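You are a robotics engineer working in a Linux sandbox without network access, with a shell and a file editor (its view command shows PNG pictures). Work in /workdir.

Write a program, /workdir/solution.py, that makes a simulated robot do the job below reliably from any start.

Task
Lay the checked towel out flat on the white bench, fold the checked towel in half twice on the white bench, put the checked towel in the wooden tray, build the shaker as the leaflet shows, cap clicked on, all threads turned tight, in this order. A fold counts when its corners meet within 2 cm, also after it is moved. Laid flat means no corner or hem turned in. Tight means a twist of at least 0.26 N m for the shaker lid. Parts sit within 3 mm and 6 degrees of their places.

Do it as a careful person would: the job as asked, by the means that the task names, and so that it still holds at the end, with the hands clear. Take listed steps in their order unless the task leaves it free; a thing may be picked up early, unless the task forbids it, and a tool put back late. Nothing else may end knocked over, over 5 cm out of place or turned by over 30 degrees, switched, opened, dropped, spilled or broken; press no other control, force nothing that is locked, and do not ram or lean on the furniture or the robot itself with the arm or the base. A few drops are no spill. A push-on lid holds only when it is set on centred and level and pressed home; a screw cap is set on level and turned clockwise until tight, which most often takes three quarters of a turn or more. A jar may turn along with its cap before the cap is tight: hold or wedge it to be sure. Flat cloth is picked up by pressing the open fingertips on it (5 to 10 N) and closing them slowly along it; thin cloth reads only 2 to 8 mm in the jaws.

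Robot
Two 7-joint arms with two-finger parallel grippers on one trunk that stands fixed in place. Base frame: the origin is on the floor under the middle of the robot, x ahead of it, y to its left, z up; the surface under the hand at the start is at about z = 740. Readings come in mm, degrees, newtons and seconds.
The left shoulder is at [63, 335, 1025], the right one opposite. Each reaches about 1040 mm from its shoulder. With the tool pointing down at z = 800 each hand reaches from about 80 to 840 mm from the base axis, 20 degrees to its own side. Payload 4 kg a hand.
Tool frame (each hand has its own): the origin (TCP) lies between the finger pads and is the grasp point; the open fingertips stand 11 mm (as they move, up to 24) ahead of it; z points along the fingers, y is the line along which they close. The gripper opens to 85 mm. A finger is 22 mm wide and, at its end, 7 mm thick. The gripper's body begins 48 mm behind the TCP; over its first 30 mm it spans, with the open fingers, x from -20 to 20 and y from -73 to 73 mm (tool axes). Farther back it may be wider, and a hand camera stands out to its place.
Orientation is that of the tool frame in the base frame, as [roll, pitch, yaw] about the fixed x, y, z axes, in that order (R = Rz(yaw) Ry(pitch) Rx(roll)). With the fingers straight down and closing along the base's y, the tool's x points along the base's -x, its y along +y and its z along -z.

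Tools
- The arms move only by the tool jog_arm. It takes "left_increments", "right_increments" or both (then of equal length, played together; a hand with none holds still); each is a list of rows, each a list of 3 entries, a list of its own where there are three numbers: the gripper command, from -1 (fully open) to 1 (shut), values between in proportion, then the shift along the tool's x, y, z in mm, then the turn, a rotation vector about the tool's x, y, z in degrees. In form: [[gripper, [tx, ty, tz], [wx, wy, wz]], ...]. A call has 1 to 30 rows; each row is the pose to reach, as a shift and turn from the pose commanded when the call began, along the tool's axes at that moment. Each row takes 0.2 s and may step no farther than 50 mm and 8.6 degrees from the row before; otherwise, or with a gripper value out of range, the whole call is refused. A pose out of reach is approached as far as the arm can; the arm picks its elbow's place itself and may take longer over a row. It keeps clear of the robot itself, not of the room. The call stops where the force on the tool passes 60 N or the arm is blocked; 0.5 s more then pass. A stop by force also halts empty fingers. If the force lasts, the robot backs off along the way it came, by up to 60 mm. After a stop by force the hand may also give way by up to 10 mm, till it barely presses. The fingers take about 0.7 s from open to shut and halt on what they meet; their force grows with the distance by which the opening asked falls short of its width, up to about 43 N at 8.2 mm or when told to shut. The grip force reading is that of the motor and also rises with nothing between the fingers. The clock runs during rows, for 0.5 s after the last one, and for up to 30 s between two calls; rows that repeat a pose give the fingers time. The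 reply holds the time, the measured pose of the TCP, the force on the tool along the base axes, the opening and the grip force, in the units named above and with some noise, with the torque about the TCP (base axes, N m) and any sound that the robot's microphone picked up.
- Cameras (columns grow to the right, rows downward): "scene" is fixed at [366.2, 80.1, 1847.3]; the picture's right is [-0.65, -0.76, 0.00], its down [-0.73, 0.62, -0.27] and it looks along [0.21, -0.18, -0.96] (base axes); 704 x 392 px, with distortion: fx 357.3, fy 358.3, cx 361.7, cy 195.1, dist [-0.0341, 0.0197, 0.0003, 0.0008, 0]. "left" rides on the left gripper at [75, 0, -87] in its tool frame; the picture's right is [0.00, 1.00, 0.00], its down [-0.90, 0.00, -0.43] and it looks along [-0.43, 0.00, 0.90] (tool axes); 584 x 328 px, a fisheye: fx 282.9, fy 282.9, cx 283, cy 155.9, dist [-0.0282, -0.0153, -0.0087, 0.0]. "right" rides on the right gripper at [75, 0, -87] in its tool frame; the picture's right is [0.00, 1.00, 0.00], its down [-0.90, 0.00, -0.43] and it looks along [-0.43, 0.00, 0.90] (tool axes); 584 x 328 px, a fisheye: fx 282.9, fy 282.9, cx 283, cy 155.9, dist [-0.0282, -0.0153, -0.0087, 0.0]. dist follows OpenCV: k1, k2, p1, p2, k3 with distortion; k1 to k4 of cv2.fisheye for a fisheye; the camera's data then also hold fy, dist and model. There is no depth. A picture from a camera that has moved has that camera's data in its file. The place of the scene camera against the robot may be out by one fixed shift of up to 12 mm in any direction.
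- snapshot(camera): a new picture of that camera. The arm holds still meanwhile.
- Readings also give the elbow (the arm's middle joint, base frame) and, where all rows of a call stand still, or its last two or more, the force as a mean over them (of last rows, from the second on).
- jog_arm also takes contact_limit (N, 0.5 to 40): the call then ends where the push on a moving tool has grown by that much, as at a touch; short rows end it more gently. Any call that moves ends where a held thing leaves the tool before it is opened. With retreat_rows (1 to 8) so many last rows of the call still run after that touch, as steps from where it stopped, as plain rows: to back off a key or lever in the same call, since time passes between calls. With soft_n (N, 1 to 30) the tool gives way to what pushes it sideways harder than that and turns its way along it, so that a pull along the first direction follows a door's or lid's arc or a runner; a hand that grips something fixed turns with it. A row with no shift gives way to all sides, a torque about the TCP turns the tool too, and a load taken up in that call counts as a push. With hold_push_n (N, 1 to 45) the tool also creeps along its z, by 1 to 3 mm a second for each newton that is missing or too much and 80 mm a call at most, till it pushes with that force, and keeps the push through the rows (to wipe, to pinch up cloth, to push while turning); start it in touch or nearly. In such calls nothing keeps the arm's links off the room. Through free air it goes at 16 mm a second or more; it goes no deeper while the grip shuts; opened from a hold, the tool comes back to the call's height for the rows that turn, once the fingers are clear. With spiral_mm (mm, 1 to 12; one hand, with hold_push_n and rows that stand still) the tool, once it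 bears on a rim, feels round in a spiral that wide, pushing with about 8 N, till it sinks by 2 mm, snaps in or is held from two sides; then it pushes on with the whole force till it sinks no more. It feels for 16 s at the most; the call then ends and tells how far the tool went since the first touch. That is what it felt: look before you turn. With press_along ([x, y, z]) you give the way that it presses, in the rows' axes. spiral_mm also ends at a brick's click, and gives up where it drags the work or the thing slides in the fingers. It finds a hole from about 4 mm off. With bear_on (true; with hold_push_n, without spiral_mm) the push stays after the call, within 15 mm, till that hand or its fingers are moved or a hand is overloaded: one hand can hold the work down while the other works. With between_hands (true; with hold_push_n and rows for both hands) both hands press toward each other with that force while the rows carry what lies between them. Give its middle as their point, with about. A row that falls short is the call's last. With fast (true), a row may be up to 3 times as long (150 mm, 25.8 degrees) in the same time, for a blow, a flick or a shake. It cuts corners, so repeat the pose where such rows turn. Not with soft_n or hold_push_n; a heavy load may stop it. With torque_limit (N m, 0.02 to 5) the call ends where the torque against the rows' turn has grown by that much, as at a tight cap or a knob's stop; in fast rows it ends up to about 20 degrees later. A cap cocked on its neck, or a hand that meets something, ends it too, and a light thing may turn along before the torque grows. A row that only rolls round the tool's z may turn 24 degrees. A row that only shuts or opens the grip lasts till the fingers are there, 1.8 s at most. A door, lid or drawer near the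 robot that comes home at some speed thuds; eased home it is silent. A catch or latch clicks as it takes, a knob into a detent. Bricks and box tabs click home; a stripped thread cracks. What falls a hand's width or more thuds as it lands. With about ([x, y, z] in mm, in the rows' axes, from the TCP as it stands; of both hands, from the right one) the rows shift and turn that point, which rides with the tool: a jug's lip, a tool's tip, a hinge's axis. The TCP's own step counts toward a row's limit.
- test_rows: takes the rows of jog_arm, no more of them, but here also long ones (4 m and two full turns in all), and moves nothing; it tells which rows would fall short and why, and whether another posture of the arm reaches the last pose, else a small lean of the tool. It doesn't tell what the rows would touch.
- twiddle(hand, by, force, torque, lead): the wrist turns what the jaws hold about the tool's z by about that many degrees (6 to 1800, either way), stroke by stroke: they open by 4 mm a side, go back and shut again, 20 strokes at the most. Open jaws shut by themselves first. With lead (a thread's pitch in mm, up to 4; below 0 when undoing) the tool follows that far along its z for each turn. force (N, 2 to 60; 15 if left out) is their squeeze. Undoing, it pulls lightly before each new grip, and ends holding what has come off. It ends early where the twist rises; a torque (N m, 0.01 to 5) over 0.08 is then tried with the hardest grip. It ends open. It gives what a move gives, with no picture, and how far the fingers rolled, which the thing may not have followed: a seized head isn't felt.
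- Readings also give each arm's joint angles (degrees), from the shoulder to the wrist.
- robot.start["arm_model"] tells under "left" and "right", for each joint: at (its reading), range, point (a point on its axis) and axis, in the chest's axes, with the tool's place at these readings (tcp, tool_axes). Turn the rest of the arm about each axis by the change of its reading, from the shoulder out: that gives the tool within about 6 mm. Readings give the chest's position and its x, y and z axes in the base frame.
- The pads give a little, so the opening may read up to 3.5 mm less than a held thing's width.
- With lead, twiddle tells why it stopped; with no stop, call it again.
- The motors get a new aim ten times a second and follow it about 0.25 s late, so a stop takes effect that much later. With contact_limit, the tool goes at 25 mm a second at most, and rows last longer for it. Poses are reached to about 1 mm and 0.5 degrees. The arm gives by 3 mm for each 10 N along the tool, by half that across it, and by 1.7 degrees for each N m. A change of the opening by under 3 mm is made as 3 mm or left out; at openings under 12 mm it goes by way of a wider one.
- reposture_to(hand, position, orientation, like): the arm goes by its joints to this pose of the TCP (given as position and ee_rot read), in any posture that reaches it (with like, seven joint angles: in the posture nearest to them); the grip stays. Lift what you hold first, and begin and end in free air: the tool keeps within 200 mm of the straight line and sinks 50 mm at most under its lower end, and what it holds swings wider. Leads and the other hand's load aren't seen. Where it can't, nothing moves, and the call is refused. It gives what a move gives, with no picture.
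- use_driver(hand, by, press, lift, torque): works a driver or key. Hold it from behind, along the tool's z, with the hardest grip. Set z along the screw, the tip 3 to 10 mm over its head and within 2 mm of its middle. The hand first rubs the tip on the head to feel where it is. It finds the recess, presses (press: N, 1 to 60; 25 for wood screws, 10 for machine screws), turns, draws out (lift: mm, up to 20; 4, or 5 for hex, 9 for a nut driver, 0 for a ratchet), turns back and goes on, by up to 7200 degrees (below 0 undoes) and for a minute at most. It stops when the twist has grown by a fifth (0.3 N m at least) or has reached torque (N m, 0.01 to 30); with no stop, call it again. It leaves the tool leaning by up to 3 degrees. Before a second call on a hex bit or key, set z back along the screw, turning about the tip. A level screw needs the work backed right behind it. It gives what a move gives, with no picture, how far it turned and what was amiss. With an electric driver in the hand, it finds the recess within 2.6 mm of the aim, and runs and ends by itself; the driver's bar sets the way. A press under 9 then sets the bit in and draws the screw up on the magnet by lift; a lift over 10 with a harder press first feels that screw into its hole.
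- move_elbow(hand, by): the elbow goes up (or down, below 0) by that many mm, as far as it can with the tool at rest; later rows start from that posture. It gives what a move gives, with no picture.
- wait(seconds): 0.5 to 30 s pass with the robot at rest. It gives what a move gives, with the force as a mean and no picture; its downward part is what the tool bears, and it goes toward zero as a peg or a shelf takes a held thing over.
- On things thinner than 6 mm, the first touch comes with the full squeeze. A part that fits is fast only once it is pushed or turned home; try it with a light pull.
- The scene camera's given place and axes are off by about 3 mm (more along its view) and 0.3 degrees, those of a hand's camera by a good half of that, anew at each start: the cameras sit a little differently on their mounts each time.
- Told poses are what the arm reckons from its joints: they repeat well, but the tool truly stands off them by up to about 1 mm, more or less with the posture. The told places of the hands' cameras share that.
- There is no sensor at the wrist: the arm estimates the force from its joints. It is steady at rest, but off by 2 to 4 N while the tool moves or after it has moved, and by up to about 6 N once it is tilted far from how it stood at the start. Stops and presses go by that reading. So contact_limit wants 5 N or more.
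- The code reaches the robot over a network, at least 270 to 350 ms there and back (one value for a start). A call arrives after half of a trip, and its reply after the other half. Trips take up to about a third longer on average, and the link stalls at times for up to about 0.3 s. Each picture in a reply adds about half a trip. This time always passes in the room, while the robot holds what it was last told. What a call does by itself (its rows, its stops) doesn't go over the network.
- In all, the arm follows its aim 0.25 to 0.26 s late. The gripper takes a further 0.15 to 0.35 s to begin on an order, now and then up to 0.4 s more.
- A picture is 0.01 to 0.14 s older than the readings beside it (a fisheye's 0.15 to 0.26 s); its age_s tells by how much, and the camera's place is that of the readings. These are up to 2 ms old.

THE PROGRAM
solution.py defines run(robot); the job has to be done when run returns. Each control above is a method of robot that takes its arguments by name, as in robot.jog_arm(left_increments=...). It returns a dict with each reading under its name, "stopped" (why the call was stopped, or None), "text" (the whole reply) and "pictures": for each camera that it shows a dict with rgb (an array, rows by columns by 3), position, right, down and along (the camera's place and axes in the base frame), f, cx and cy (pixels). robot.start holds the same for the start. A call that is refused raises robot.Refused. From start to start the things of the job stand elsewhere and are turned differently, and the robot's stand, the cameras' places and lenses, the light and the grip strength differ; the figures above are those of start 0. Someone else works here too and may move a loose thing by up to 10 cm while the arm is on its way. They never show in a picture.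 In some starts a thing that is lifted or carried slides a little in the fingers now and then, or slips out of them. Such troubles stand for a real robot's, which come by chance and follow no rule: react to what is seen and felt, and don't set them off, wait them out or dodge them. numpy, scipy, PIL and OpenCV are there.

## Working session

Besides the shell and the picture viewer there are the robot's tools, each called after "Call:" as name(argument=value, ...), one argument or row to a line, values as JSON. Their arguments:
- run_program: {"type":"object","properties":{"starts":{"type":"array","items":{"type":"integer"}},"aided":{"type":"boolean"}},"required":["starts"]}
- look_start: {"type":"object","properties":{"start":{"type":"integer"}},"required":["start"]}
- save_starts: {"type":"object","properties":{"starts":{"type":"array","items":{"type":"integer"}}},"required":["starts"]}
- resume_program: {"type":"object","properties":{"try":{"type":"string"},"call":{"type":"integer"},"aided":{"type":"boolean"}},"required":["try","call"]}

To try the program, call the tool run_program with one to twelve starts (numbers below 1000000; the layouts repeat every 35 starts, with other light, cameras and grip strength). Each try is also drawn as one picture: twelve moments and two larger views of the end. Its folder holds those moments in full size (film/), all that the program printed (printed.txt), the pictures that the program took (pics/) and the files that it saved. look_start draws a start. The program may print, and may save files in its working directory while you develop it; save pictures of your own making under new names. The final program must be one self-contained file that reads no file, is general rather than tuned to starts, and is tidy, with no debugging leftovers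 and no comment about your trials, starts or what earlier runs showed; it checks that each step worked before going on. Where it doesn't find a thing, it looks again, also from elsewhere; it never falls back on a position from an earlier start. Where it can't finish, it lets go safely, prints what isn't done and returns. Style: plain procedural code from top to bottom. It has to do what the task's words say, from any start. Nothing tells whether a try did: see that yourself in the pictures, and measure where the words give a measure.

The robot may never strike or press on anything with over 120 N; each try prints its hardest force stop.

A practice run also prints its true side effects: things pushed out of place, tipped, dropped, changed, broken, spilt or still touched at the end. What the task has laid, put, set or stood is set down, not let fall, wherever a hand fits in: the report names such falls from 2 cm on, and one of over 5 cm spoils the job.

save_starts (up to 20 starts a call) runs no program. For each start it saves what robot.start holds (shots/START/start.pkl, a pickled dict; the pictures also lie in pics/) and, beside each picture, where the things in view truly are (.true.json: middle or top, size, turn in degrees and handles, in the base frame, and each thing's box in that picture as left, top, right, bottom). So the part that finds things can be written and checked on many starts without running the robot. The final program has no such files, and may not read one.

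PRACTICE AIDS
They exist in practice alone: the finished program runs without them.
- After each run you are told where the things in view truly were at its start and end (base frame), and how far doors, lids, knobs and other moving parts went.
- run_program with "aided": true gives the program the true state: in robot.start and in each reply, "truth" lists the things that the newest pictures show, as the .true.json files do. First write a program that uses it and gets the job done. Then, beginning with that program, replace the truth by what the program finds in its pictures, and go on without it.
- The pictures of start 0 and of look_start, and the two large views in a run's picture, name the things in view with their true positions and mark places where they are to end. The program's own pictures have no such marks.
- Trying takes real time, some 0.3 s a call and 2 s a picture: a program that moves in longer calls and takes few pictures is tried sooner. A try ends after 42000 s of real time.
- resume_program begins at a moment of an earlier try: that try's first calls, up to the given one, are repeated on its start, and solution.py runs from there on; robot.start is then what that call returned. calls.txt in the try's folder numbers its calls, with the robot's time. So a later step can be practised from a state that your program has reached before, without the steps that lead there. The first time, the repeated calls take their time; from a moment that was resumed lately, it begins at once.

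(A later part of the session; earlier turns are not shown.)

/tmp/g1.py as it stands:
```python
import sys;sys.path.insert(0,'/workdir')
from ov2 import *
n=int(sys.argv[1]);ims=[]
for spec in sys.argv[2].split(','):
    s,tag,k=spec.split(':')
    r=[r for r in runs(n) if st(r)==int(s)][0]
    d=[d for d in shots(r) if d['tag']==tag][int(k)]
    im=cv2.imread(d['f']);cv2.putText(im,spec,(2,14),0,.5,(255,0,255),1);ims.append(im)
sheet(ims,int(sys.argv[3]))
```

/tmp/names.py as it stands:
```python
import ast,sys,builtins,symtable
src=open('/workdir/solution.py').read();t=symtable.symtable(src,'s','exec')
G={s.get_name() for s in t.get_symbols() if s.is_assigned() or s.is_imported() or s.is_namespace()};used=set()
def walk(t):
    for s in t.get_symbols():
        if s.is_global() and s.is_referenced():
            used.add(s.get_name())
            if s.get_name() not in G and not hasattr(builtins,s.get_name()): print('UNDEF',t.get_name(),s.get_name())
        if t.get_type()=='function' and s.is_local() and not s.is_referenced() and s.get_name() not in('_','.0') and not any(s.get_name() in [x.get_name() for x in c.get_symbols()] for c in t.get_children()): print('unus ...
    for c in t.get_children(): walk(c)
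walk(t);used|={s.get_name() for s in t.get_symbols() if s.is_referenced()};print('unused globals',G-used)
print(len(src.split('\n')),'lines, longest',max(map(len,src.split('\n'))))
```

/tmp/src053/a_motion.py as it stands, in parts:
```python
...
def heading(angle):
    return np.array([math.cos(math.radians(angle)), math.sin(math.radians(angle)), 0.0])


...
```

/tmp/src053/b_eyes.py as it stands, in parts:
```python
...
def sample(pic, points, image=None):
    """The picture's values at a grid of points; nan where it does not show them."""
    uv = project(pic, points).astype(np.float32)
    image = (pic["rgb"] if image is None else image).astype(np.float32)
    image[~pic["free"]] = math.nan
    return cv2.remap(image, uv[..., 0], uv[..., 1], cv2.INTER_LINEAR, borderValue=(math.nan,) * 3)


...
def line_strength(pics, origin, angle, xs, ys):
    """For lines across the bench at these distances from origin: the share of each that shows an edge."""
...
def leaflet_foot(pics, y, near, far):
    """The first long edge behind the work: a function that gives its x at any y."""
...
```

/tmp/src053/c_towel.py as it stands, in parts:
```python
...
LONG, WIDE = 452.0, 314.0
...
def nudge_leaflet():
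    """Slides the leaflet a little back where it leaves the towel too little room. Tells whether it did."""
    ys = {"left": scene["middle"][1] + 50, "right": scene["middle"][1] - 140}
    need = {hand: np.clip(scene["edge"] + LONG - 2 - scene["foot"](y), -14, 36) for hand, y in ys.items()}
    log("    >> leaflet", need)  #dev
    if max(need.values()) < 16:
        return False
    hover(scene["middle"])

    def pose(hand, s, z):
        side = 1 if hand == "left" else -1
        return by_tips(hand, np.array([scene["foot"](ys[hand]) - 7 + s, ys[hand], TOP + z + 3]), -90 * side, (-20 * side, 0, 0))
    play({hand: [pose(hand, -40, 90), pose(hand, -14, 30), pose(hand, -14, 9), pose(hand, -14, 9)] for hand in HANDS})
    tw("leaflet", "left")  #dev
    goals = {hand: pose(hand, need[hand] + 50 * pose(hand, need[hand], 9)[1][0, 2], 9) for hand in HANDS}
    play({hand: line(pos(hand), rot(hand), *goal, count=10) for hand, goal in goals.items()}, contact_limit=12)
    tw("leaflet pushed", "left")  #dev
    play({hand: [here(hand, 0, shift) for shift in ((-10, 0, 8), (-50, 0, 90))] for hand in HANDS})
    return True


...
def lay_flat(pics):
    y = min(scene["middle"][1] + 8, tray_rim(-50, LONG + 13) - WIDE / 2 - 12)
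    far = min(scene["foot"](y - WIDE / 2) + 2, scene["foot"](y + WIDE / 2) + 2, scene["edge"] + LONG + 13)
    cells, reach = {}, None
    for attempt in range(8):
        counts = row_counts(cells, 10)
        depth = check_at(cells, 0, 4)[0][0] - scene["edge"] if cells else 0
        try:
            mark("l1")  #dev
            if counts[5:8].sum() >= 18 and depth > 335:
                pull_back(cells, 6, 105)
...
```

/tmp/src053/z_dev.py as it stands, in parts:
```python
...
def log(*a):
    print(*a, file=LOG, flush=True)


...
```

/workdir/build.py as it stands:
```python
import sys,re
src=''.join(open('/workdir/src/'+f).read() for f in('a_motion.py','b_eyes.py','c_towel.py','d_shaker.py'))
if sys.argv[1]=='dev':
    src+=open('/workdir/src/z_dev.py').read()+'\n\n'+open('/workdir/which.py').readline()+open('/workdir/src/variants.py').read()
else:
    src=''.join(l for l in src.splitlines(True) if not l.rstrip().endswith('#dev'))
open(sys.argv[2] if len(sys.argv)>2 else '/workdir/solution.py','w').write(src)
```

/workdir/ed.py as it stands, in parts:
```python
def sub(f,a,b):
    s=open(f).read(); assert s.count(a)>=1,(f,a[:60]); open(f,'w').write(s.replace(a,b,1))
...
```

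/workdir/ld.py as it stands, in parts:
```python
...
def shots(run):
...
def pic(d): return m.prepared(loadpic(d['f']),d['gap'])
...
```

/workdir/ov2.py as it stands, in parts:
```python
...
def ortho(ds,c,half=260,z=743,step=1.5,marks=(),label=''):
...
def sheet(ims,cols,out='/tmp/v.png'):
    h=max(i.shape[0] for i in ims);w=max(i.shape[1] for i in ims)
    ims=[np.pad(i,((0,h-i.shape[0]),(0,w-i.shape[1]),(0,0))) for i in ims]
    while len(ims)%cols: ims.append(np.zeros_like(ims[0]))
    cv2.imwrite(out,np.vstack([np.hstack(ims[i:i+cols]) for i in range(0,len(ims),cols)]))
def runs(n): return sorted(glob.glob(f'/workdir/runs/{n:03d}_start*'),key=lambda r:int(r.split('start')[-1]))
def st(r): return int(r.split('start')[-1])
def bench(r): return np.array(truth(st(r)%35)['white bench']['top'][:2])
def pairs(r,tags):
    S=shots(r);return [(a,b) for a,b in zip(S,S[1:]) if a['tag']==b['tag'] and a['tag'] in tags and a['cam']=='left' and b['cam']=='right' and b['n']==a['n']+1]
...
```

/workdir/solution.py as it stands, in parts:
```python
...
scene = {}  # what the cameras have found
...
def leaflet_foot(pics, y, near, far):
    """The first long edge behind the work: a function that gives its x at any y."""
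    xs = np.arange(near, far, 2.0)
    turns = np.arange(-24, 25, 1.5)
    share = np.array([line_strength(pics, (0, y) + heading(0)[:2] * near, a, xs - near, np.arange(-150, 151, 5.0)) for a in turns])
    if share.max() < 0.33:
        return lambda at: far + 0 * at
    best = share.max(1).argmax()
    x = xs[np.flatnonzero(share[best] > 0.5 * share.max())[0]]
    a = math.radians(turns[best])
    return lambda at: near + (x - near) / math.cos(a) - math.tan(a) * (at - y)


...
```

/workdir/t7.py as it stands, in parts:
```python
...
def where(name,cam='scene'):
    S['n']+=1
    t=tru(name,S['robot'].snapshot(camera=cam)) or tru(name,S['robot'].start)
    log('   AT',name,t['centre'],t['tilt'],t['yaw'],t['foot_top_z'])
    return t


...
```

```bash
cd /workdir; cat > /tmp/r3.py <<'EOF'
import sys,re,glob,json,numpy as np
for n in sys.argv[1].split(','):
  for d in sorted(glob.glob(f'/workdir/runs/{int(n):03d}_start*')):
    t=open(d+'/log.txt').read()
    edge=float(re.search(r'>> scene \[.*?\] (\S+)',t)[1])
    a=t.split('STEP the first fold')
    if len(a)<2: print(d[-9:],'no fold'); continue
    m=re.findall(r'TW \S+( \S+)? \d+ (\[\[.*?\]\]) (\S+) (\S+)',a[0])[-1]
    c=np.array(json.loads(m[1]))
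    nl=len(re.findall(r'>> rows',a[0]))
    f=re.findall(r'TW f1 \d+ (\[\[.*?\]\]) (\S+) (\S+)',a[1])
    s=''
    if f:
        e=np.array(json.loads(f[-1][0])); D=np.linalg.norm(e[:,None]-e,axis=-1)+np.eye(4)*999
        s=f'f1 pairs {np.sort(D.min(1))[::2].round()} over {int(edge-e[:,0].min())} z {e[:,2]} {f[-1][1]} {f[-1][2]}'
    print(d[-4:],'steps',nl,'open',m[2],'top',m[3],'over',int(edge-c[:,0].min()),'z',c[:,2],s)
EOF
python3 /tmp/r3.py 51,52,53; python3 /tmp/r1.py 53 v | head -12; grep -c SLIPPED runs/053*/log.txt | tr '\n' ' '
```

```text
1120 steps 2 open 1.0 top 746.0 over 10 z [741 742 741 740] f1 pairs [ 8. 10.] over 23 z [734 741 742 737] 0.53 759.0
1121 steps 2 open 1.0 top 748.0 over 13 z [741 741 740 739] f1 pairs [9. 9.] over 20 z [734 741 742 737] 0.53 760.0
1122 steps 2 open 1.0 top 746.0 over 6 z [741 741 741 741] f1 pairs [ 7. 10.] over 22 z [736 741 742 739] 0.52 760.0
1123 steps 2 open 1.0 top 754.0 over 15 z [741 747 741 739] f1 pairs [6. 8.] over 21 z [736 741 742 738] 0.52 760.0
1124 steps 2 open 1.0 top 747.0 over 13 z [741 741 740 732] f1 pairs [ 7. 10.] over 21 z [733 741 742 736] 0.51 760.0
1125 steps 2 open 1.0 top 749.0 over 15 z [741 742 738 738] f1 pairs [8. 9.] over 21 z [732 741 742 735] 0.53 759.0
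1126 steps 2 open 1.0 top 747.0 over 15 z [741 741 740 736] f1 pairs [ 8. 10.] over 21 z [731 741 741 735] 0.53 760.0
1127 steps 2 open 1.0 top 749.0 over 11 z [741 741 741 741] f1 pairs [10. 10.] over 22 z [733 741 741 736] 0.51 759.0
1128 steps 2 open 1.0 top 747.0 over 10 z [741 741 741 741] f1 pairs [ 8. 11.] over 22 z [733 741 741 736] 0.51 759.0
1129 steps 2 open 0.99 top 749.0 over 16 z [744 741 730 724] f1 pairs [ 9. 11.] over 19 z [731 741 742 735] 0.52 760.0
1130 steps 2 open 0.97 top 745.0 over 20 z [741 741 716 709] f1 pairs [ 7. 10.] over 21 z [732 741 741 735] 0.52 760.0
1131 steps 2 open 1.0 top 753.0 over 21 z [744 753 730 732] f1 pairs [8. 9.] over 22 z [734 740 743 739] 0.51 759.0
1129 steps 2 open 0.99 top 748.0 over 15 z [743 741 731 722] f1 pairs [ 8. 11.] over 19 z [730 741 741 734] 0.52 759.0
1132 steps 2 open 0.99 top 746.0 over 19 z [741 741 726 721] f1 pairs [ 7. 13.] over 20 z [730 740 741 734] 0.54 760.0
1133 steps 2 open 1.0 top 747.0 over 15 z [744 741 734 729] f1 pairs [11. 11.] over 20 z [732 741 742 736] 0.52 760.0
1134 steps 2 open 1.0 top 749.0 over -4 z [744 741 741 741] f1 pairs [8. 9.] over 20 z [731 741 742 734] 0.52 760.0
1135 steps 2 open 1.0 top 748.0 over 11 z [742 741 741 741] f1 pairs [9. 9.] over 21 z [733 741 742 737] 0.53 760.0
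1136 steps 2 open 1.0 top 747.0 over 9 z [741 741 741 741] f1 pairs [10. 10.] over 21 z [736 742 741 738] 0.53 760.0
1137 steps 2 open 1.0 top 749.0 over 15 z [741 741 738 737] f1 pairs [11. 11.] over 21 z [734 741 742 738] 0.52 760.0
1138 steps 2 open 1.0 top 746.0 over 15 z [741 741 732 729] f1 pairs [ 7. 10.] over 21 z [731 741 742 734] 0.52 760.0
1139 steps 2 open 1.0 top 747.0 over 15 z [741 741 728 729] f1 pairs [7. 8.] over 23 z [734 741 742 738] 0.52 759.0
1140 steps 2 open 1.0 top 747.0 over 15 z [741 741 735 738] f1 pairs [ 9. 11.] over 20 z [732 741 742 735] 0.52 760.0
1141 steps 2 open 1.0 top 749.0 over 13 z [743 741 741 737] f1 pairs [8. 9.] over 20 z [728 741 742 732] 0.53 760.0
1142 steps 2 open 1.0 top 747.0 over -5 z [741 741 741 741] f1 pairs [ 7. 11.] over 20 z [730 741 741 734] 0.51 760.0
1143 steps 2 open 1.0 top 746.0 over -4 z [742 741 741 741] f1 pairs [ 8. 10.] over 19 z [732 741 741 735] 0.51 760.0
1144 steps 2 open 0.99 top 749.0 over 18 z [742 741 730 728] f1 pairs [ 9. 10.] over 19 z [731 741 742 735] 0.52 760.0
1145 steps 2 open 1.0 top 746.0 over 16 z [741 741 739 731] f1 pairs [12. 13.] over 21 z [737 741 741 740] 0.53 760.0
1146 steps 2 open 1.0 top 748.0 over 0 z [741 741 741 741] f1 pairs [6. 9.] over 23 z [731 741 741 735] 0.53 760.0
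1147 steps 2 open 1.0 top 750.0 over 4 z [742 741 741 741] f1 pairs [ 9. 12.] over 19 z [732 741 742 736] 0.52 760.0
1148 steps 2 open 1.0 top 755.0 over 17 z [742 755 741 737] f1 pairs [8. 8.] over 20 z [733 740 741 737] 0.51 760.0
1149 steps 4 open 1.0 top 759.0 over 8 z [741 741 747 741] f1 pairs [ 9. 11.] over 21 z [735 739 743 737] 0.52 760.0
1150 steps 2 open 0.95 top 748.0 over 10 z [741 741 706 704] f1 pairs [ 7. 10.] over 20 z [730 741 742 734] 0.53 760.0
1151 steps 2 open 1.0 top 750.0 over 0 z [741 741 741 741] f1 pairs [7. 9.] over 22 z [738 747 749 740] 0.51 760.0
1152 steps 2 open 1.0 top 749.0 over 6 z [744 741 741 741] f1 pairs [ 7. 10.] over 20 z [730 741 742 735] 0.52 760.0
1153 steps 2 open 1.0 top 748.0 over 14 z [741 742 735 733] f1 pairs [8. 9.] over 21 z [732 741 742 735] 0.53 760.0
1154 steps 2 open 1.0 top 748.0 over 14 z [741 741 734 728] f1 pairs [ 6. 10.] over 21 z [729 741 742 732] 0.52 760.0
053_start1143 [  0  -1  -1   6  18  -4  -5  11  11 775]
053_start1144 [  1   2   1  10  18  -2   1  13  13 774]
053_start1145 [  5   4   4  12  15   2  -5   9  10 774]
053_start1146 [  7   7   4  13  17   1   0  14  16 777]
053_start1147 [  5   6   4  16  18   4   1  16  12 776]
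053_start1148 [  0  -1   0  12  16   4  -2   8   6 772]
053_start1149 [  2   4   3  10  15   2  -2   7   7 774]
053_start1150 [ -2  -3  -2  12  14   2  -2  10   7 772]
053_start1151 [  0   0   0   7  20  -2   4   7   8 772]
053_start1152 [  4   4   0  16  18   8   0  13  13 774]
053_start1153 [  2   3   2   8  22   0   0   6   8 776]
053_start1154 [  0  -1   0  -1  24  -5  10  14  17 772]
runs/053_start1143/log.txt:0 runs/053_start1144/log.txt:0 runs/053_start1145/log.txt:1 runs/053_start1146/log.txt:2 runs/053_start1147/log.txt:1 runs/053_start1148/log.txt:0 runs/053_start1149/log.txt:0 runs/053_start1150/log.txt:0 runs/053_start1151/log.txt:0 runs/053_start1152/log.txt:0 runs/053_start1153/log.txt:1 runs/053_start1154/log.txt:0 
```

```bash
cd /workdir && cat > /tmp/r4.py <<'EOF'
import sys,re,glob,json,numpy as np
for n in sys.argv[1].split(','):
  for d in sorted(glob.glob(f'/workdir/runs/{int(n):03d}_start*')):
    t=open(d+'/log.txt').read()
    m=re.search(r'>> scene \[.*?\] (\S+) (\[.*?\])',t); edge=float(m[1]); foot=np.array(json.loads(m[2]))-edge
    m=re.search(r'>> foot (\[.*?\])',t); foot2=np.array(json.loads(m[1]))-edge if m else foot
    a=t.split('STEP the first fold')
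    m=re.findall(r'TW \S+( \S+)? \d+ (\[\[.*?\]\]) (\S+) (\S+)',a[0])[-1]
    c=np.array(json.loads(m[1])); te=round((edge+20)/50)*50-20
    lf=[(json.loads(x[0]),float(x[1]),float(x[2])) for x in re.findall(r'LF (\[.*?\]) (\S+) (\S+)',t)]
    need=re.search(r'>> leaflet (.*)',t)[1]; need=[round(float(x)) for x in re.findall(r'\((-?[\d.]+)\)',need)]
    over=np.hypot(te-c[2:,0],741-c[2:,2])*np.sign(te-c[2:,0])
    print(d[-4:],'edge',round(edge-te,1),'foot',foot.round(),'need',need,'foot2',foot2.round(),'far',c[:2,0]-te,'z',c[:2,2],'over',over.round(),'LF',lf[0][0][0]-te,lf[-1][0][0]-te,lf[0][1:], m[2])
EOF
python3 /tmp/r4.py 51,52,53
```

```text
1120 edge 3.2 foot [447. 480.] need [-14, 1] foot2 [447. 480.] far [450 450] z [741 742] over [7. 7.] LF 566.0 566.0 (-96.0, 0.0) 1.0
1121 edge 0.8 foot [453. 421.] need [18, -2] foot2 [461. 445.] far [442 444] z [741 741] over [13. 13.] LF 558.0 569.0 (-84.0, 0.0) 1.0
1122 edge 0.6 foot [453. 461.] need [-8, -3] foot2 [453. 461.] far [454 454] z [741 741] over [3. 6.] LF 563.0 563.0 (-91.0, 0.0) 1.0
1123 edge 1.4 foot [445. 462.] need [-6, 4] foot2 [443. 460.] far [444 457] z [741 747] over [-6. 14.] LF 558.0 558.0 (-93.0, 0.0) 1.0
1124 edge 0.5 foot [438. 478.] need [-14, 11] foot2 [442. 474.] far [441 446] z [741 741] over [13. 16.] LF 550.0 551.0 (-96.0, 0.0) 1.0
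1125 edge 1.7 foot [443. 467.] need [-9, 6] foot2 [443. 467.] far [441 442] z [741 742] over [14. 13.] LF 555.0 555.0 (-94.0, 0.0) 1.0
1126 edge 0.9 foot [441. 482.] need [-14, 7] foot2 [441. 482.] far [440 443] z [741 741] over [13. 16.] LF 557.0 557.0 (-98.0, 0.0) 1.0
1127 edge 3.2 foot [433. 449.] need [6, 16] foot2 [447. 455.] far [445 451] z [741 741] over [7. 8.] LF 544.0 557.0 (-92.0, 0.0) 1.0
1128 edge 2.2 foot [446. 421.] need [21, 6] foot2 [457. 449.] far [450 451] z [741 741] over [7. 8.] LF 552.0 566.0 (-85.0, 0.0) 1.0
1129 edge 0.5 foot [422. 412.] need [34, 29] foot2 [446. 436.] far [432 437] z [744 741] over [19. 21.] LF 525.0 552.0 (-89.0, 0.0) 0.99
1130 edge 0.6 foot [450. 400.] need [32, 2] foot2 [457. 425.] far [423 425] z [741 741] over [32. 34.] LF 549.0 561.0 (-81.0, 0.0) 0.97
1131 edge 2.0 foot [439. 431.] need [16, 11] foot2 [443. 435.] far [433 433] z [744 753] over [20. 21.] LF 550.0 554.0 (-88.0, 0.0) 1.0
1129 edge 0.3 foot [421. 413.] need [34, 29] foot2 [445. 437.] far [430 439] z [743 741] over [18. 21.] LF 525.0 551.0 (-89.0, 0.0) 0.99
1132 edge -1.0 foot [436. 403.] need [36, 16] foot2 [449. 433.] far [432 433] z [741 741] over [25. 22.] LF 540.0 559.0 (-83.0, 0.0) 0.99
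1133 edge 0.3 foot [429. 462.] need [-1, 19] foot2 [439. 472.] far [436 439] z [744 741] over [17. 18.] LF 546.0 560.0 (-96.0, 0.0) 1.0
1134 edge 1.8 foot [473. 465.] need [-14, -14] foot2 [473. 465.] far [459 468] z [744 741] over [-10.  -6.] LF 581.0 581.0 (-88.0, 0.0) 1.0
1135 edge 1.9 foot [431. 423.] need [24, 19] foot2 [447. 455.] far [444 448] z [742 741] over [10. 10.] LF 538.0 556.0 (-88.0, 0.0) 1.0
1136 edge 1.5 foot [424. 434.] need [20, 25] foot2 [450. 450.] far [449 452] z [741 741] over [6. 8.] LF 533.0 553.0 (-91.0, 0.0) 1.0
1137 edge 1.7 foot [441. 457.] need [-2, 8] foot2 [441. 457.] far [440 443] z [741 741] over [14. 15.] LF 555.0 555.0 (-92.0, 0.0) 1.0
1138 edge -0.2 foot [431. 407.] need [35, 20] foot2 [449. 441.] far [442 439] z [741 741] over [18. 18.] LF 536.0 558.0 (-85.0, 0.0) 1.0
1139 edge 0.4 foot [439. 472.] need [-11, 9] foot2 [439. 472.] far [440 438] z [741 741] over [18. 19.] LF 557.0 557.0 (-95.0, 0.0) 1.0
1140 edge 0.6 foot [416. 433.] need [22, 32] foot2 [443. 443.] far [442 441] z [741 741] over [16. 13.] LF 532.0 552.0 (-93.0, 0.0) 1.0
1141 edge 0.1 foot [439. 489.] need [-14, 8] foot2 [443. 484.] far [440 446] z [743 741] over [13. 13.] LF 552.0 552.0 (-98.0, 0.0) 1.0
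1142 edge 0.6 foot [475. 475.] need [-14, -14] foot2 [475. 475.] far [462 465] z [741 741] over [-7. -6.] LF 586.0 586.0 (-90.0, 0.0) 1.0
1143 edge 2.9 foot [469. 477.] need [-14, -14] foot2 [469. 477.] far [463 466] z [742 741] over [-8. -7.] LF 579.0 579.0 (-91.0, 0.0) 1.0
1144 edge -0.3 foot [451. 419.] need [20, 0] foot2 [459. 435.] far [431 434] z [742 741] over [22. 21.] LF 552.0 560.0 (-85.0, 0.0) 0.99
1145 edge 1.0 foot [439. 463.] need [-5, 10] foot2 [441. 465.] far [440 442] z [741 741] over [13. 18.] LF 554.0 554.0 (-94.0, 0.0) 1.0
1146 edge -0.4 foot [459. 459.] need [-9, -9] foot2 [459. 459.] far [458 459] z [741 741] over [-2.  1.] LF 570.0 570.0 (-90.0, 0.0) 1.0
1147 edge 2.6 foot [451. 459.] need [-6, -1] foot2 [453. 461.] far [451 457] z [742 741] over [0. 2.] LF 566.0 566.0 (-92.0, 0.0) 1.0
1148 edge 2.2 foot [437. 454.] need [2, 12] foot2 [437. 454.] far [439 452] z [742 755] over [-5. 16.] LF 556.0 556.0 (-93.0, 0.0) 1.0
1149 edge 1.6 foot [447. 471.] need [-13, 2] foot2 [447. 471.] far [451 458] z [741 741] over [-18.   7.] LF 566.0 567.0 (-95.0, 0.0) 1.0
1150 edge 0.4 foot [428. 403.] need [36, 24] foot2 [460. 419.] far [415 420] z [741 741] over [ 36. -37.] LF 526.0 552.0 (-90.0, 0.0) 0.95
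1151 edge 4.1 foot [459. 459.] need [-9, -9] foot2 [457. 457.] far [463 458] z [741 741] over [-4. -4.] LF 575.0 575.0 (-90.0, 0.0) 1.0
1152 edge 0.8 foot [451. 451.] need [-1, -1] foot2 [451. 451.] far [447 454] z [744 741] over [4. 6.] LF 562.0 562.0 (-90.0, 0.0) 1.0
1153 edge -1.3 foot [443. 443.] need [7, 7] foot2 [443. 443.] far [440 442] z [741 742] over [15. 18.] LF 549.0 549.0 (-90.0, 0.0) 1.0
1154 edge -0.8 foot [441. 441.] need [9, 9] foot2 [441. 441.] far [439 442] z [741 741] over [17. 18.] LF 552.0 552.0 (-89.0, 0.0) 1.0
```

```bash
cd /workdir && cat ov2.py | head -60; grep 'snap' runs/053_start1150/log.txt | head -20
```

```text
from ld import *
def ortho(ds,c,half=260,z=743,step=1.5,marks=(),label=''):
    pts=m.grid(c,half,z,step);ims=[];ws=[]
    for d in ds:
        p=pic(d);im=m.sample(p,pts);dist=np.linalg.norm(pts[...,:2]-p['position'][:2],axis=-1)
        ims.append(np.nan_to_num(im));ws.append(np.isfinite(im).all(-1)/(1+(dist/100)**8))
    ws=np.array(ws)+1e-12;im=(np.array(ims)*ws[...,None]).sum(0)/ws.sum(0)[...,None]
    im=np.ascontiguousarray(np.uint8(np.clip(im*220,0,255))[::-1,::-1,::-1]);n=im.shape[0]
    px=lambda q:(int(round(n-1-(q[1]-c[1]+half)/step)),int(round(n-1-(q[0]-c[0]+half)/step)))
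    d=ds[-1]
    if 'T' in d:
        for q,t in zip(d['T'],'ABCD'): cv2.circle(im,px(q),3,(0,0,255),-1);cv2.putText(im,t,px(q),0,0.45,(0,0,255),1)
    for q,col in marks: cv2.drawMarker(im,px(q),col,cv2.MARKER_CROSS,8,1)
    cv2.putText(im,label,(2,12),0,0.45,(255,0,255),1)
    return im
def sheet(ims,cols,out='/tmp/v.png'):
    h=max(i.shape[0] for i in ims);w=max(i.shape[1] for i in ims)
    ims=[np.pad(i,((0,h-i.shape[0]),(0,w-i.shape[1]),(0,0))) for i in ims]
    while len(ims)%cols: ims.append(np.zeros_like(ims[0]))
    cv2.imwrite(out,np.vstack([np.hstack(ims[i:i+cols]) for i in range(0,len(ims),cols)]))
def runs(n): return sorted(glob.glob(f'/workdir/runs/{n:03d}_start*'),key=lambda r:int(r.split('start')[-1]))
def st(r): return int(r.split('start')[-1])
def bench(r): return np.array(truth(st(r)%35)['white bench']['top'][:2])
def pairs(r,tags):
    S=shots(r);return [(a,b) for a,b in zip(S,S[1:]) if a['tag']==b['tag'] and a['tag'] in tags and a['cam']=='left' and b['cam']=='right' and b['n']==a['n']+1]
def oldpair(r,tag):
    import ds
    I=ds.items(r);k=[i for i,d in enumerate(I) if d['tag']==tag]
    return (I[k[0]-1],I[k[0]]) if k else None
3 snap left 85.3 
6 snap left 85.3 start
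7 snap right 85.3 start
9 snap left 85.3 start
10 snap right 85.3 start
14 snap right 85.3 survey
17 snap right 85.3 survey
20 snap right 85.3 close ball
34 snap left 0.0 leaflet
36 snap left 0.0 leaflet pushed
39 snap left 85.3 
40 snap right 85.3 
52 snap left 84.8 l1
53 snap right 85.3 l1
64 snap left 84.8 flat
65 snap right 85.3 flat
76 snap left 85.3 f1
77 snap right 84.8 f1
86 snap left 85.3 under
88 snap left 4.1 c shut
```

```bash
cd /workdir && cat > /tmp/r5.py <<'EOF'
import sys;sys.path.insert(0,'/workdir')
from ov2 import *
ims=[]
for n,s in [(53,1150),(51,1130),(53,1144),(52,1132)]:
    r=[r for r in runs(n) if st(r)==s][0]
    b=bench(r)
    for tags in (('start',),('flat',)):
        a=pairs(r,tags)[-1]
        ims.append(ortho(a,(b[0]-350+300,b[1]-300),300,741,1.6,label=f'{s} {tags[0]}'))
sheet(ims,4)
EOF
python3 /tmp/r5.py
```

```text
(no output)
```

View /tmp/v.png

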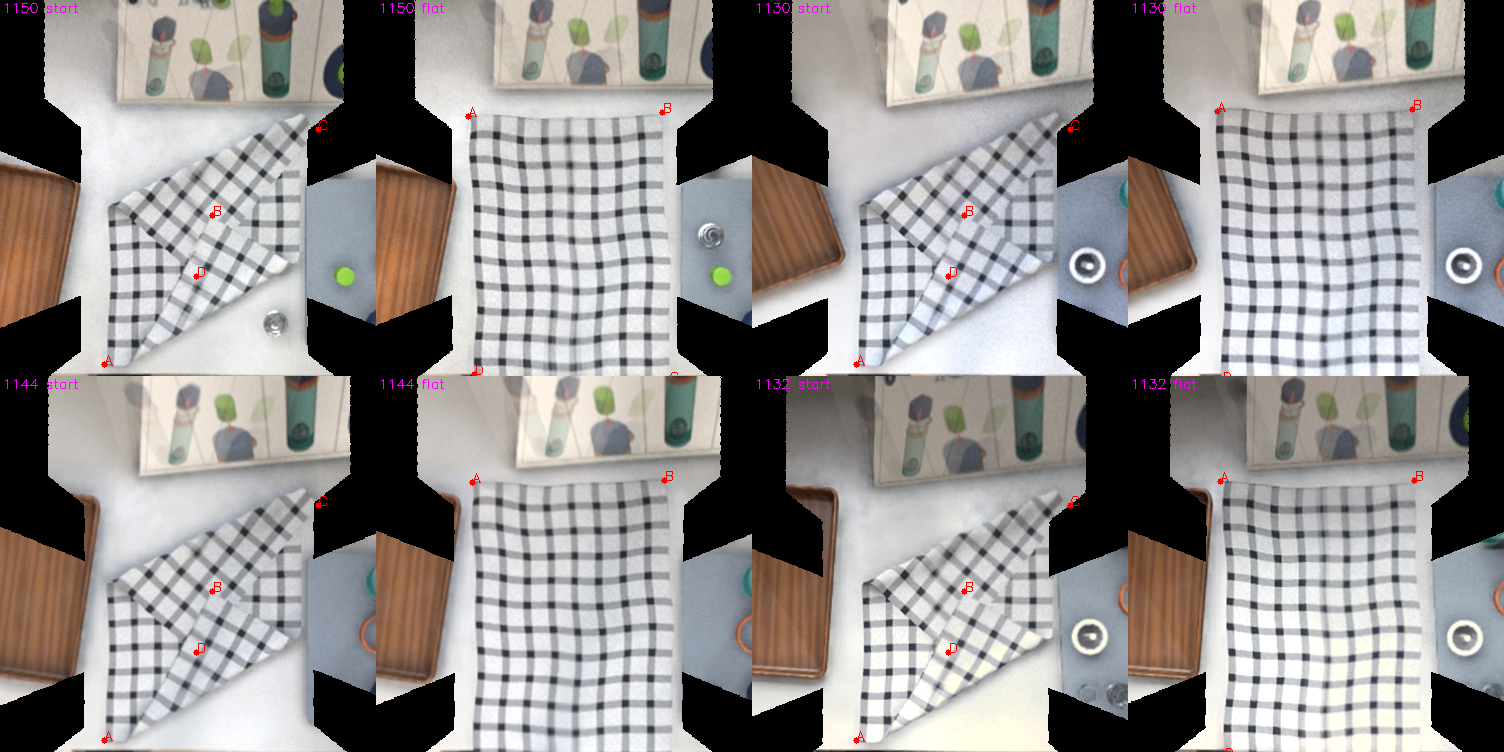

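```bash
cd /workdir && python3 /tmp/g1.py 53 "1150:leaflet:0,1150:leaflet pushed:0,1150:flat:0,1150:flat:1,1148:flat:1,1150:start:3" 2; grep -A3 'snap left 0.0 leaflet' runs/053_start1150/log.txt | cut -c1-150; grep 'nudge_leaflet' runs/053_start1150/log.txt | cut -c1-120
```

```text
34 snap left 0.0 leaflet
   TW leaflet 34 [[247, 43, 744], [486, -129, 743], [620, -298, 746], [388, -103, 742]] 0.57 762.0
   TR [418.0, 215.0, 746.0] -11.0
   AT bottle [499.0, -418.0, 823.0] 0 -95.0 [748.0, 898.0]
--
36 snap left 0.0 leaflet pushed
   TW leaflet pushed 36 [[247, 43, 744], [486, -129, 743], [622, -298, 741], [388, -103, 742]] 0.57 762.0
   TR [418.0, 215.0, 746.0] -11.0
   AT bottle [499.0, -418.0, 823.0] 0 -95.0 [748.0, 898.0]
33 t 87.2 l [619.9, -37.8, 774.5] [180, -20, -90] F [0.4, 1.6, 0.2] gap 0.0 17.8 q [24, 59, -2, 66, -22, 49, 79] el [390
33 t 87.2 r [635.7, -241.8, 774.5] [180, -20, 90] F [-0.3, -2.0, 1.0] gap 0.0 18.0 q [-2, 54, 0, 77, -26, 52, 109] el [4
35 t 90.7 l [671.3, -36.6, 775.0] [-180, -20, -90] F [-0.8, 1.9, 2.4] gap 0.0 18.0 q [23, 65, 0, 51, -21, 58, 77] el [41
35 t 90.7 r [673.7, -242.7, 774.4] [180, -20, 90] F [-1.1, -1.2, -0.1] gap 0.0 17.5 q [-2, 58, 1, 67, -25, 58, 106] el [
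37 t 93.4 l [621.5, -36.9, 862.9] [-180, -20, -90] F [-0.8, 0.3, 1.2] gap 0.0 17.9 q [25, 52, 0, 62, -22, 59, 75] el [36
37 t 93.4 r [623.5, -243.1, 864.5] [180, -20, 90] F [0.3, -1.7, -0.7] gap 0.0 17.7 q [-2, 45, 0, 77, -24, 61, 105] el [3
```

View /tmp/v.png

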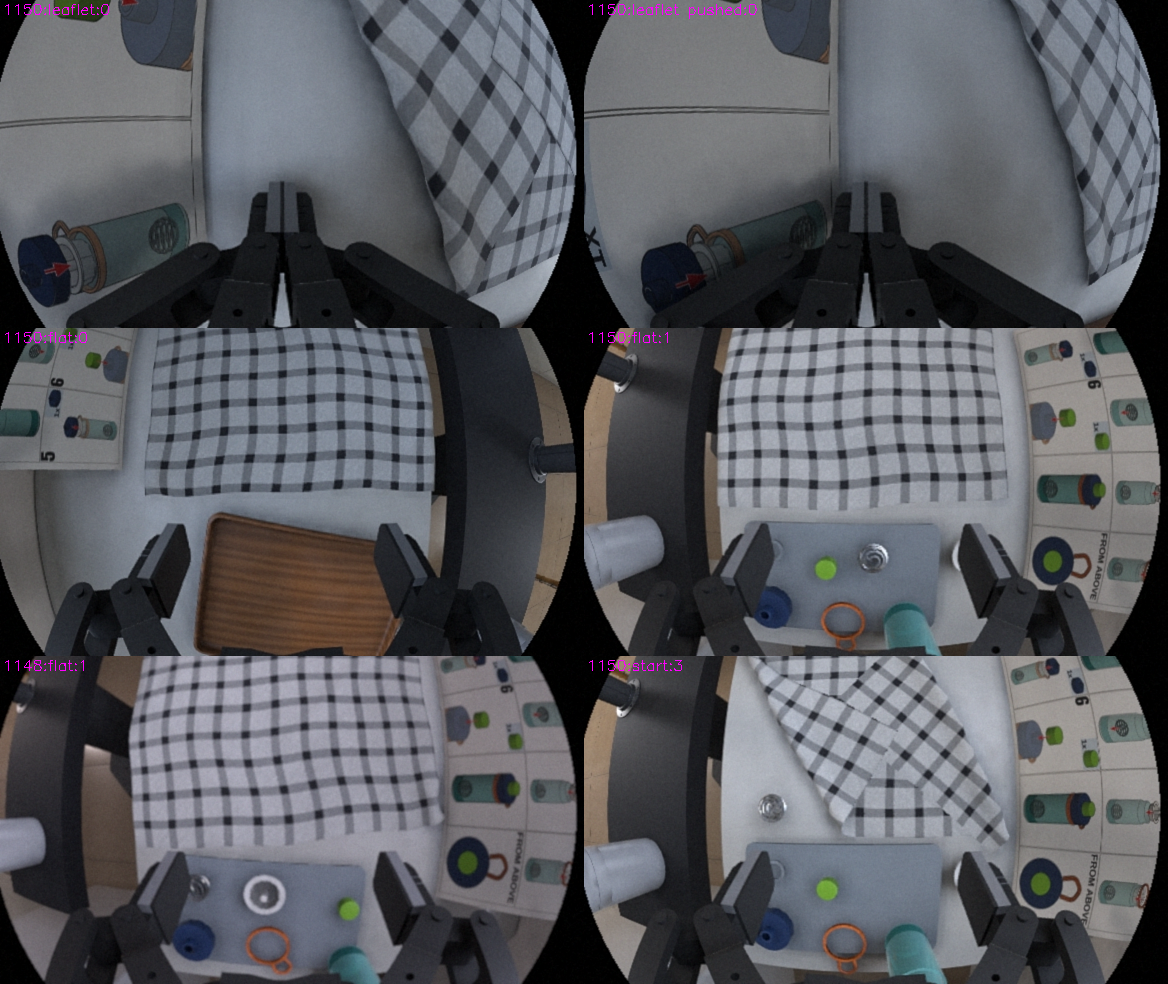

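```bash
cd /workdir && cat ld.py | head -50; cat > /tmp/r6.py <<'EOF'
import sys;sys.path.insert(0,'/workdir')
from ov2 import *
import pickle,re,json
data=[]
for n in (51,52,53):
  for r in runs(n):
    t=open(r+'/log.txt').read()
    mm=re.search(r'>> scene \[(.*?)\] (\S+)',t); mid=np.array(mm[1].split(),float); edge=float(mm[2])
    S=shots(r)
    ps=[pairs(r,('start',))[-1]]
    if '>> foot' in t:
        k=int(re.findall(r'(\d+) snap right',t.split('>> foot')[0])[-1])
        i=[i for i,d in enumerate(S) if d['n']==k][0]; ps.append((S[i-1],S[i]))
    for a in ps:
        seg=t.split(f"\n{a[0]['n']} snap")[1]
        lf=re.search(r'LF (\[.*?\]) (\S+)',seg)
        data.append((st(r),[pic(d) for d in a],mid,edge,np.array(json.loads(lf[1])),float(lf[2])))
pickle.dump(data,open('/tmp/foot.pkl','wb'));print(len(data))
EOF
python3 /tmp/r6.py
```

```text
import sys,os,importlib.util,glob,re,json,warnings,numpy as np,cv2
sys.path.insert(0,'/workdir');warnings.simplefilter('ignore')
from lib0 import loadpic,truth
from mont import mont
m=type(sys)('m')
exec(''.join(open('/workdir/src/'+f).read() for f in('a_motion.py','b_eyes.py','c_towel.py','d_shaker.py')),m.__dict__)
m.log=lambda *a:None;m.mark=lambda t:None
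def shots(run):
    fs=sorted(glob.glob(run+'/pics/*.png'))[3:];out=[]
    for l in open(run+'/log.txt'):
        k=re.match(r'(\d+) snap (\w+) (\S+) (.*)',l)
        if k:
            if len(out)>=len(fs): break
            out.append(dict(f=fs[len(out)],n=int(k[1]),cam=k[2],gap=float(k[3]),tag=k[4].strip(),at={},run=run))
        k=re.match(r'\s+TW .* (\[\[.*\]\]) (\S+) (\S+)',l)
        if k: out[-1].update(T=np.array(json.loads(k[1])),open=float(k[2]),top=float(k[3]))
        k=re.match(r'\s+AT (\w+) (\[.*?\]) (\S+) (\S+) (\[.*?\])',l)
        if k: out[-1]['at'][k[1]]=(np.array(json.loads(k[2])),float(k[3]),float(k[4]),json.loads(k[5]))
        k=re.match(r'\s+TR (\[.*?\]) (\S+)',l)
        if k: out[-1]['tray']=(np.array(json.loads(k[1])),float(k[2]))
    return out
def pic(d): return m.prepared(loadpic(d['f']),d['gap'])
def tagged(run,tag): return [d for d in shots(run) if d['tag']==tag]
71
```

```bash
cd /workdir && cat > /tmp/r7.py <<'EOF'
import sys;sys.path.insert(0,'/workdir')
from ov2 import *
import pickle,math
data=pickle.load(open('/tmp/foot.pkl','rb'))
def true(lf,yaw,y,off=111):
    n=m.heading(yaw+90); return lf[0]+(-off-(y-lf[1])*n[1])/n[0]
def new(pics,y,near,far):
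    xs=np.arange(near,far,2.0)
    best=(0,)
    for a in np.arange(-18,18.1,1.0):
        x,s=np.meshgrid(xs-near,np.arange(-200,151,5.0),indexing='ij')
        pts=np.array([near,y,740.0])+x[...,None]*m.heading(a)+s[...,None]*m.heading(a+90)
        tot=cnt=0
        for p in pics:
            rgb=np.log(m.sample(p,pts)+0.1); beige=rgb[...,0]-rgb[...,2]
            step=beige[6:]+beige[5:-1]+beige[4:-2]-beige[2:-4]-beige[1:-5]-beige[:-6]
            seen=np.isfinite(step); tot=tot+np.where(seen,np.tanh(step/0.3),0).sum(1); cnt=cnt+seen.sum(1)
        sc=tot/np.maximum(cnt,35)
        best=max(best,(sc.max(),a,xs[sc.argmax()+3]))
    sc,a,x=best;a=math.radians(a)
    return sc,lambda at: near+(x-near)/math.cos(a)-math.tan(a)*(at-y)
E=[]
for s,pics,mid,edge,lf,yaw in data:
    f=m.leaflet_foot(pics,mid[1],edge+385,edge+560)
    sc,g=new(pics,mid[1],edge+385,edge+560)
    e=[f(mid[1]+y)-true(lf,yaw,mid[1]+y) for y in (-156,156)]+[g(mid[1]+y)-true(lf,yaw,mid[1]+y) for y in (-156,156)]
    E.append(e); print(s,int(lf[1]-mid[1]),yaw,np.round(e),round(sc,2))
E=np.array(E);print(np.median(E,0),E.std(0))
EOF
python3 /tmp/r7.py
```

```text
1120 -68 -96.0 [ 5.  5. 17. 17.] 0.72
1120 -68 -96.0 [ 5.  5. 17. 17.] 0.73
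1121 -122 -84.0 [ 5.  5. 17. 17.] 0.49
1121 -125 -86.0 [ 2.  8. 17. 17.] 0.45
1122 -128 -91.0 [ 2.  5. 17. 17.] 0.62
1123 -47 -93.0 [ 5.  5. 13. 13.] 0.24
1123 -47 -93.0 [ 3.  3. 15. 20.] 0.25
1124 -141 -96.0 [ 1.  9. 16. 22.] 0.63
1124 -141 -96.0 [ 5.  5. 16. 22.] 0.63
1125 -109 -94.0 [ 4.  7. 18. 18.] 0.57
1125 -109 -94.0 [ 4.  7. 18. 18.] 0.58
1126 -90 -98.0 [ 6.  4. 17. 17.] 0.26
1126 -90 -98.0 [ 6.  4. 17. 22.] 0.29
1127 -131 -92.0 [ 4.  9. 14. 20.] 0.42
1127 -131 -91.0 [ 5.  7. 13. 19.] 0.4
1128 -125 -85.0 [ 4.  7. 18. 18.] 0.46
1128 -129 -88.0 [ 3.  6. 19. 19.] 0.43
1129 -66 -89.0 [ 6.  3. 17. 17.] 0.59
1129 -66 -89.0 [ 3.  0. 16. 16.] 0.53
1130 -100 -81.0 [ 5.  5. 17. 22.] 0.42
1130 -101 -83.0 [ 2.  8. 18. 24.] 0.36
1131 -109 -88.0 [ 1.  3. 16. 16.] 0.61
1131 -110 -88.0 [ 1.  3. 13. 19.] 0.59
1129 -69 -89.0 [ 6.  3. 17. 17.] 0.59
1129 -69 -89.0 [ 4.  1. 17. 17.] 0.56
1132 -74 -83.0 [-4.  2. 15. 15.] 0.65
1132 -75 -86.0 [-5.  0. 13. 18.] 0.68
1133 -112 -96.0 [-1. -1. 13. 18.] 0.54
1133 -112 -95.0 [-4.  1. 14. 14.] 0.5
1134 -138 -88.0 [  4.   7.  59. 125.] 0.19
1134 -138 -88.0 [  4.   7.  62. 122.] 0.21
1135 -121 -88.0 [  5.   8.  60. 120.] 0.29
1135 -125 -91.0 [  4.   7.  59. 119.] 0.25
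1136 -136 -91.0 [ 5.  8. 18. 18.] 0.28
1136 -136 -90.0 [ 8.  8. 18. 23.] 0.24
1137 -78 -92.0 [ 1.  7. 15. 21.] 0.55
1137 -78 -92.0 [ 1.  7. 15. 21.] 0.52
1138 -95 -85.0 [ 1.  4. 14. 19.] 0.2
1138 -99 -88.0 [ -0.   3. 125.  86.] 0.2
1139 -69 -95.0 [ 1.  7. 16. 16.] 0.65
1139 -69 -95.0 [ 5.  3. 16. 16.] 0.63
1140 -19 -93.0 [ 4.  4. 13. 19.] 0.32
1140 -18 -90.0 [ 3.  3. 14. 19.] 0.3
1141 -120 -98.0 [  5.  10.  57. 115.] 0.2
1141 -120 -98.0 [  8.   6.  55. 113.] 0.19
1142 -137 -90.0 [ 1.  1. 13. 13.] 0.2
1142 -137 -90.0 [ 1.  1. 15. 15.] 0.22
1143 -131 -91.0 [  4.   7.  61. 116.] 0.17
1143 -131 -91.0 [  4.   7.  63. 113.] 0.16
1144 -118 -85.0 [ 7.  2. 19. 19.] 0.52
1144 -121 -86.0 [ 4.  9. 19. 19.] 0.44
1145 -152 -94.0 [-3.  0. 17. 17.] 0.48
1145 -152 -94.0 [-1.  2. 17. 17.] 0.47
1146 -107 -90.0 [-0. -0. 13. 18.] 0.58
1146 -107 -90.0 [-0. -0. 14. 14.] 0.62
1147 -42 -92.0 [ 3. -0. 17. 17.] 0.66
1147 -42 -92.0 [ 5.  2. 17. 17.] 0.7
1148 -53 -93.0 [-0. -0. 18. 18.] 0.59
1148 -53 -93.0 [-0. -0. 16. 16.] 0.62
1149 -59 -95.0 [ 2. -0. 13. 13.] 0.45
1149 -59 -95.0 [ 2. -0. 13. 18.] 0.46
1150 -90 -90.0 [ 13. -12.  18.  18.] 0.68
1150 -90 -89.0 [ 18. -17.  15.  21.] 0.62
1151 -115 -90.0 [-1. -1. 14. 20.] 0.45
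1151 -115 -90.0 [-3. -3. 17. 17.] 0.46
1152 -79 -90.0 [ 1.  1. 12. 18.] 0.31
1152 -79 -90.0 [ 1.  1. 12. 18.] 0.36
1153 -110 -90.0 [ 4.  4. 16. 16.] 0.27
1153 -110 -90.0 [ 4.  4. 16. 16.] 0.3
1154 -149 -89.0 [  1.  -2.  60. 115.] 0.26
1154 -149 -89.0 [ -1.   5.  60. 115.] 0.25
[ 3.4331123   3.61140584 16.56915943 18.15154995] [ 3.57201131  4.39284043 19.5704124  35.26419734]
```

```bash
cd /workdir && cat > /tmp/r7.py <<'EOF'
import sys;sys.path.insert(0,'/workdir')
from ov2 import *
import pickle,math
data=pickle.load(open('/tmp/foot.pkl','rb'))
def true(lf,yaw,y,off=111):
    n=m.heading(yaw+90); return lf[0]+(-off-(y-lf[1])*n[1])/n[0]
E=[]
for s,pics,mid,edge,lf,yaw in data:
    y,near,far=mid[1],edge+385,edge+560
    xs = np.arange(near, far, 2.0)
    turns = np.arange(-24, 25, 1.5)
    share = np.array([m.line_strength(pics, (0, y) + m.heading(0)[:2] * near, a, xs - near, np.arange(-150, 151, 5.0)) for a in turns])
    e=[]
    for best in (share.max(1).argmax(), (np.diff(share)**2).sum(1).argmax(), ((share[:,3:]-share[:,:-3]).max(1)).argmax()):
        x = xs[np.flatnonzero(share[best] > 0.5 * share.max())[0]]
        a = math.radians(turns[best])
        f=lambda at: near + (x - near) / math.cos(a) - math.tan(a) * (at - y)
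        e+=[f(mid[1]+y)-true(lf,yaw,mid[1]+y) for y in (-156,156)]
    E.append(e)
    if np.abs(np.array(e)-3).max()>8: print(s,yaw,np.round(e),share.max().round(2))
E=np.array(E);print(np.median(E,0).round(1),E.std(0).round(1))
EOF
python3 /tmp/r7.py
```

```text
1132 -86.0 [-5.  0. -5.  0. -1. -4.] 0.61
1150 -90.0 [ 13. -12.   2.   2.   2.   2.] 0.56
1150 -89.0 [ 18. -17.  -3.   3. -11.  11.] 0.56
[3.4 3.6 3.1 3.6 2.6 3.7] [3.6 4.4 2.7 3.4 3.2 3.5]
```

```bash
cd /workdir && python3 - <<'EOF'
import sys; sys.path.insert(0,'/workdir')
from ed import *
sub(B,"best = share.max(1).argmax()","best = (np.diff(share) ** 2).sum(1).argmax()")
sub(C,'''np.clip(scene["edge"] + LONG - 2 - scene["foot"](y), -14, 36)''','''np.clip(scene["edge"] + LONG + 7 - scene["foot"](y), -14, 43)''')
sub(C,'''far = min(scene["foot"](y - WIDE / 2) + 2, scene["foot"](y + WIDE / 2) + 2, scene["edge"] + LONG + 13)''','''far = min(scene["foot"](y - WIDE / 2), scene["foot"](y + WIDE / 2), scene["edge"] + LONG + 13)''')
EOF
grep -n 'need.values' src/c_towel.py; for s in 1145 1146 1147 1153; do echo $s; grep -A12 SLIPPED runs/053_start$s/log.txt | grep '>>\|!!' | cut -c1-100; done; cp solution.py /tmp/sol053_dev.py; python3 build.py dev; python3 /tmp/names.py | grep -v unused; rm -rf /tmp/src054; cp -r src /tmp/src054
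```

```text
228:    if max(need.values()) < 16:
1145
    >> SLIPPED ring
1146
    >> SLIPPED ring
    >> SLIPPED lid
1147
    >> SLIPPED bottle
1153
    >> SLIPPED ring
UNDEF cap_trial CAPS
1952 lines, longest 5734
```

```bash
cd /workdir && python3 build.py final; python3 /tmp/names.py; grep -n 'log(\|mark(\|tw(\|#dev\|STOP_L1\|FORCE' solution.py; awk 'length>150' solution.py | wc -l; cp solution.py final_054.py
```

```text
unused line opening
unused rows_to p0
unused rows_to r0
unused play done
unused loop_heading centre
unused loop_heading z
unused loop_heading a
unused cap_pose r
unused bottle_misfit circle
unused bottle_pose allowed
unused bottle_pose ends
unused bottle_pose way
unused lattice right
unused lattice far
unused leaflet_foot pics
unused hem_reach u
unused hem_reach w
unused hem_reach k
unused end_check guess
unused stripes_end start
unused stripes_end along
unused stripes_end outward
unused stripes_end k
unused side_line start
unused side_line along
unused side_line outward
unused side_line slope
unused side_line k
unused pinch tilts
unused pinch closing
unused pinch place
unused let_go opening
unused let_go rise
unused grip_overhang last
unused slide_off way
unused slide_off opening
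unused slide_off tips
unused slide_off r
unused hover centre
unused tray_rim centre
unused tray_rim angle
unused nudge_leaflet pose
unused lay_back longer
unused lay_back near
unused drape stroke
unused lambda x
unused lambda z
unused lambda way
unused pull_back by
unused put_in_tray tips
unused put_in_tray side
unused lowest outline
unused room across
unused room fingers
unused room body
unused bring r
unused bring things
unused step_aside shift
unused hook_on pose
unused drop_in name
unused press_cap step
unused let_go_safely ahead
unused globals {'run'}
1711 lines, longest 157
323:        return np.log(rgb.mean(-1) + 0.1) * plain
324:    grey = np.log(rgb.mean(-1) + 0.1)
527:        shade = cv2.GaussianBlur(np.log(sample(pic, points) + 0.1), (3, 5), 0)
603:    grey = cv2.blur(np.log(sample(pic, points).mean(-1) + 0.05), (1, 3))
614:        grey = np.log(sample(pic, points).mean(-1) + 0.05)
1352:    steps = [np.hypot(*np.gradient(cv2.GaussianBlur(np.log(sample(pic, points)[..., 0] + 0.1), (7, 7), 0))) for pic in pics]
2
```

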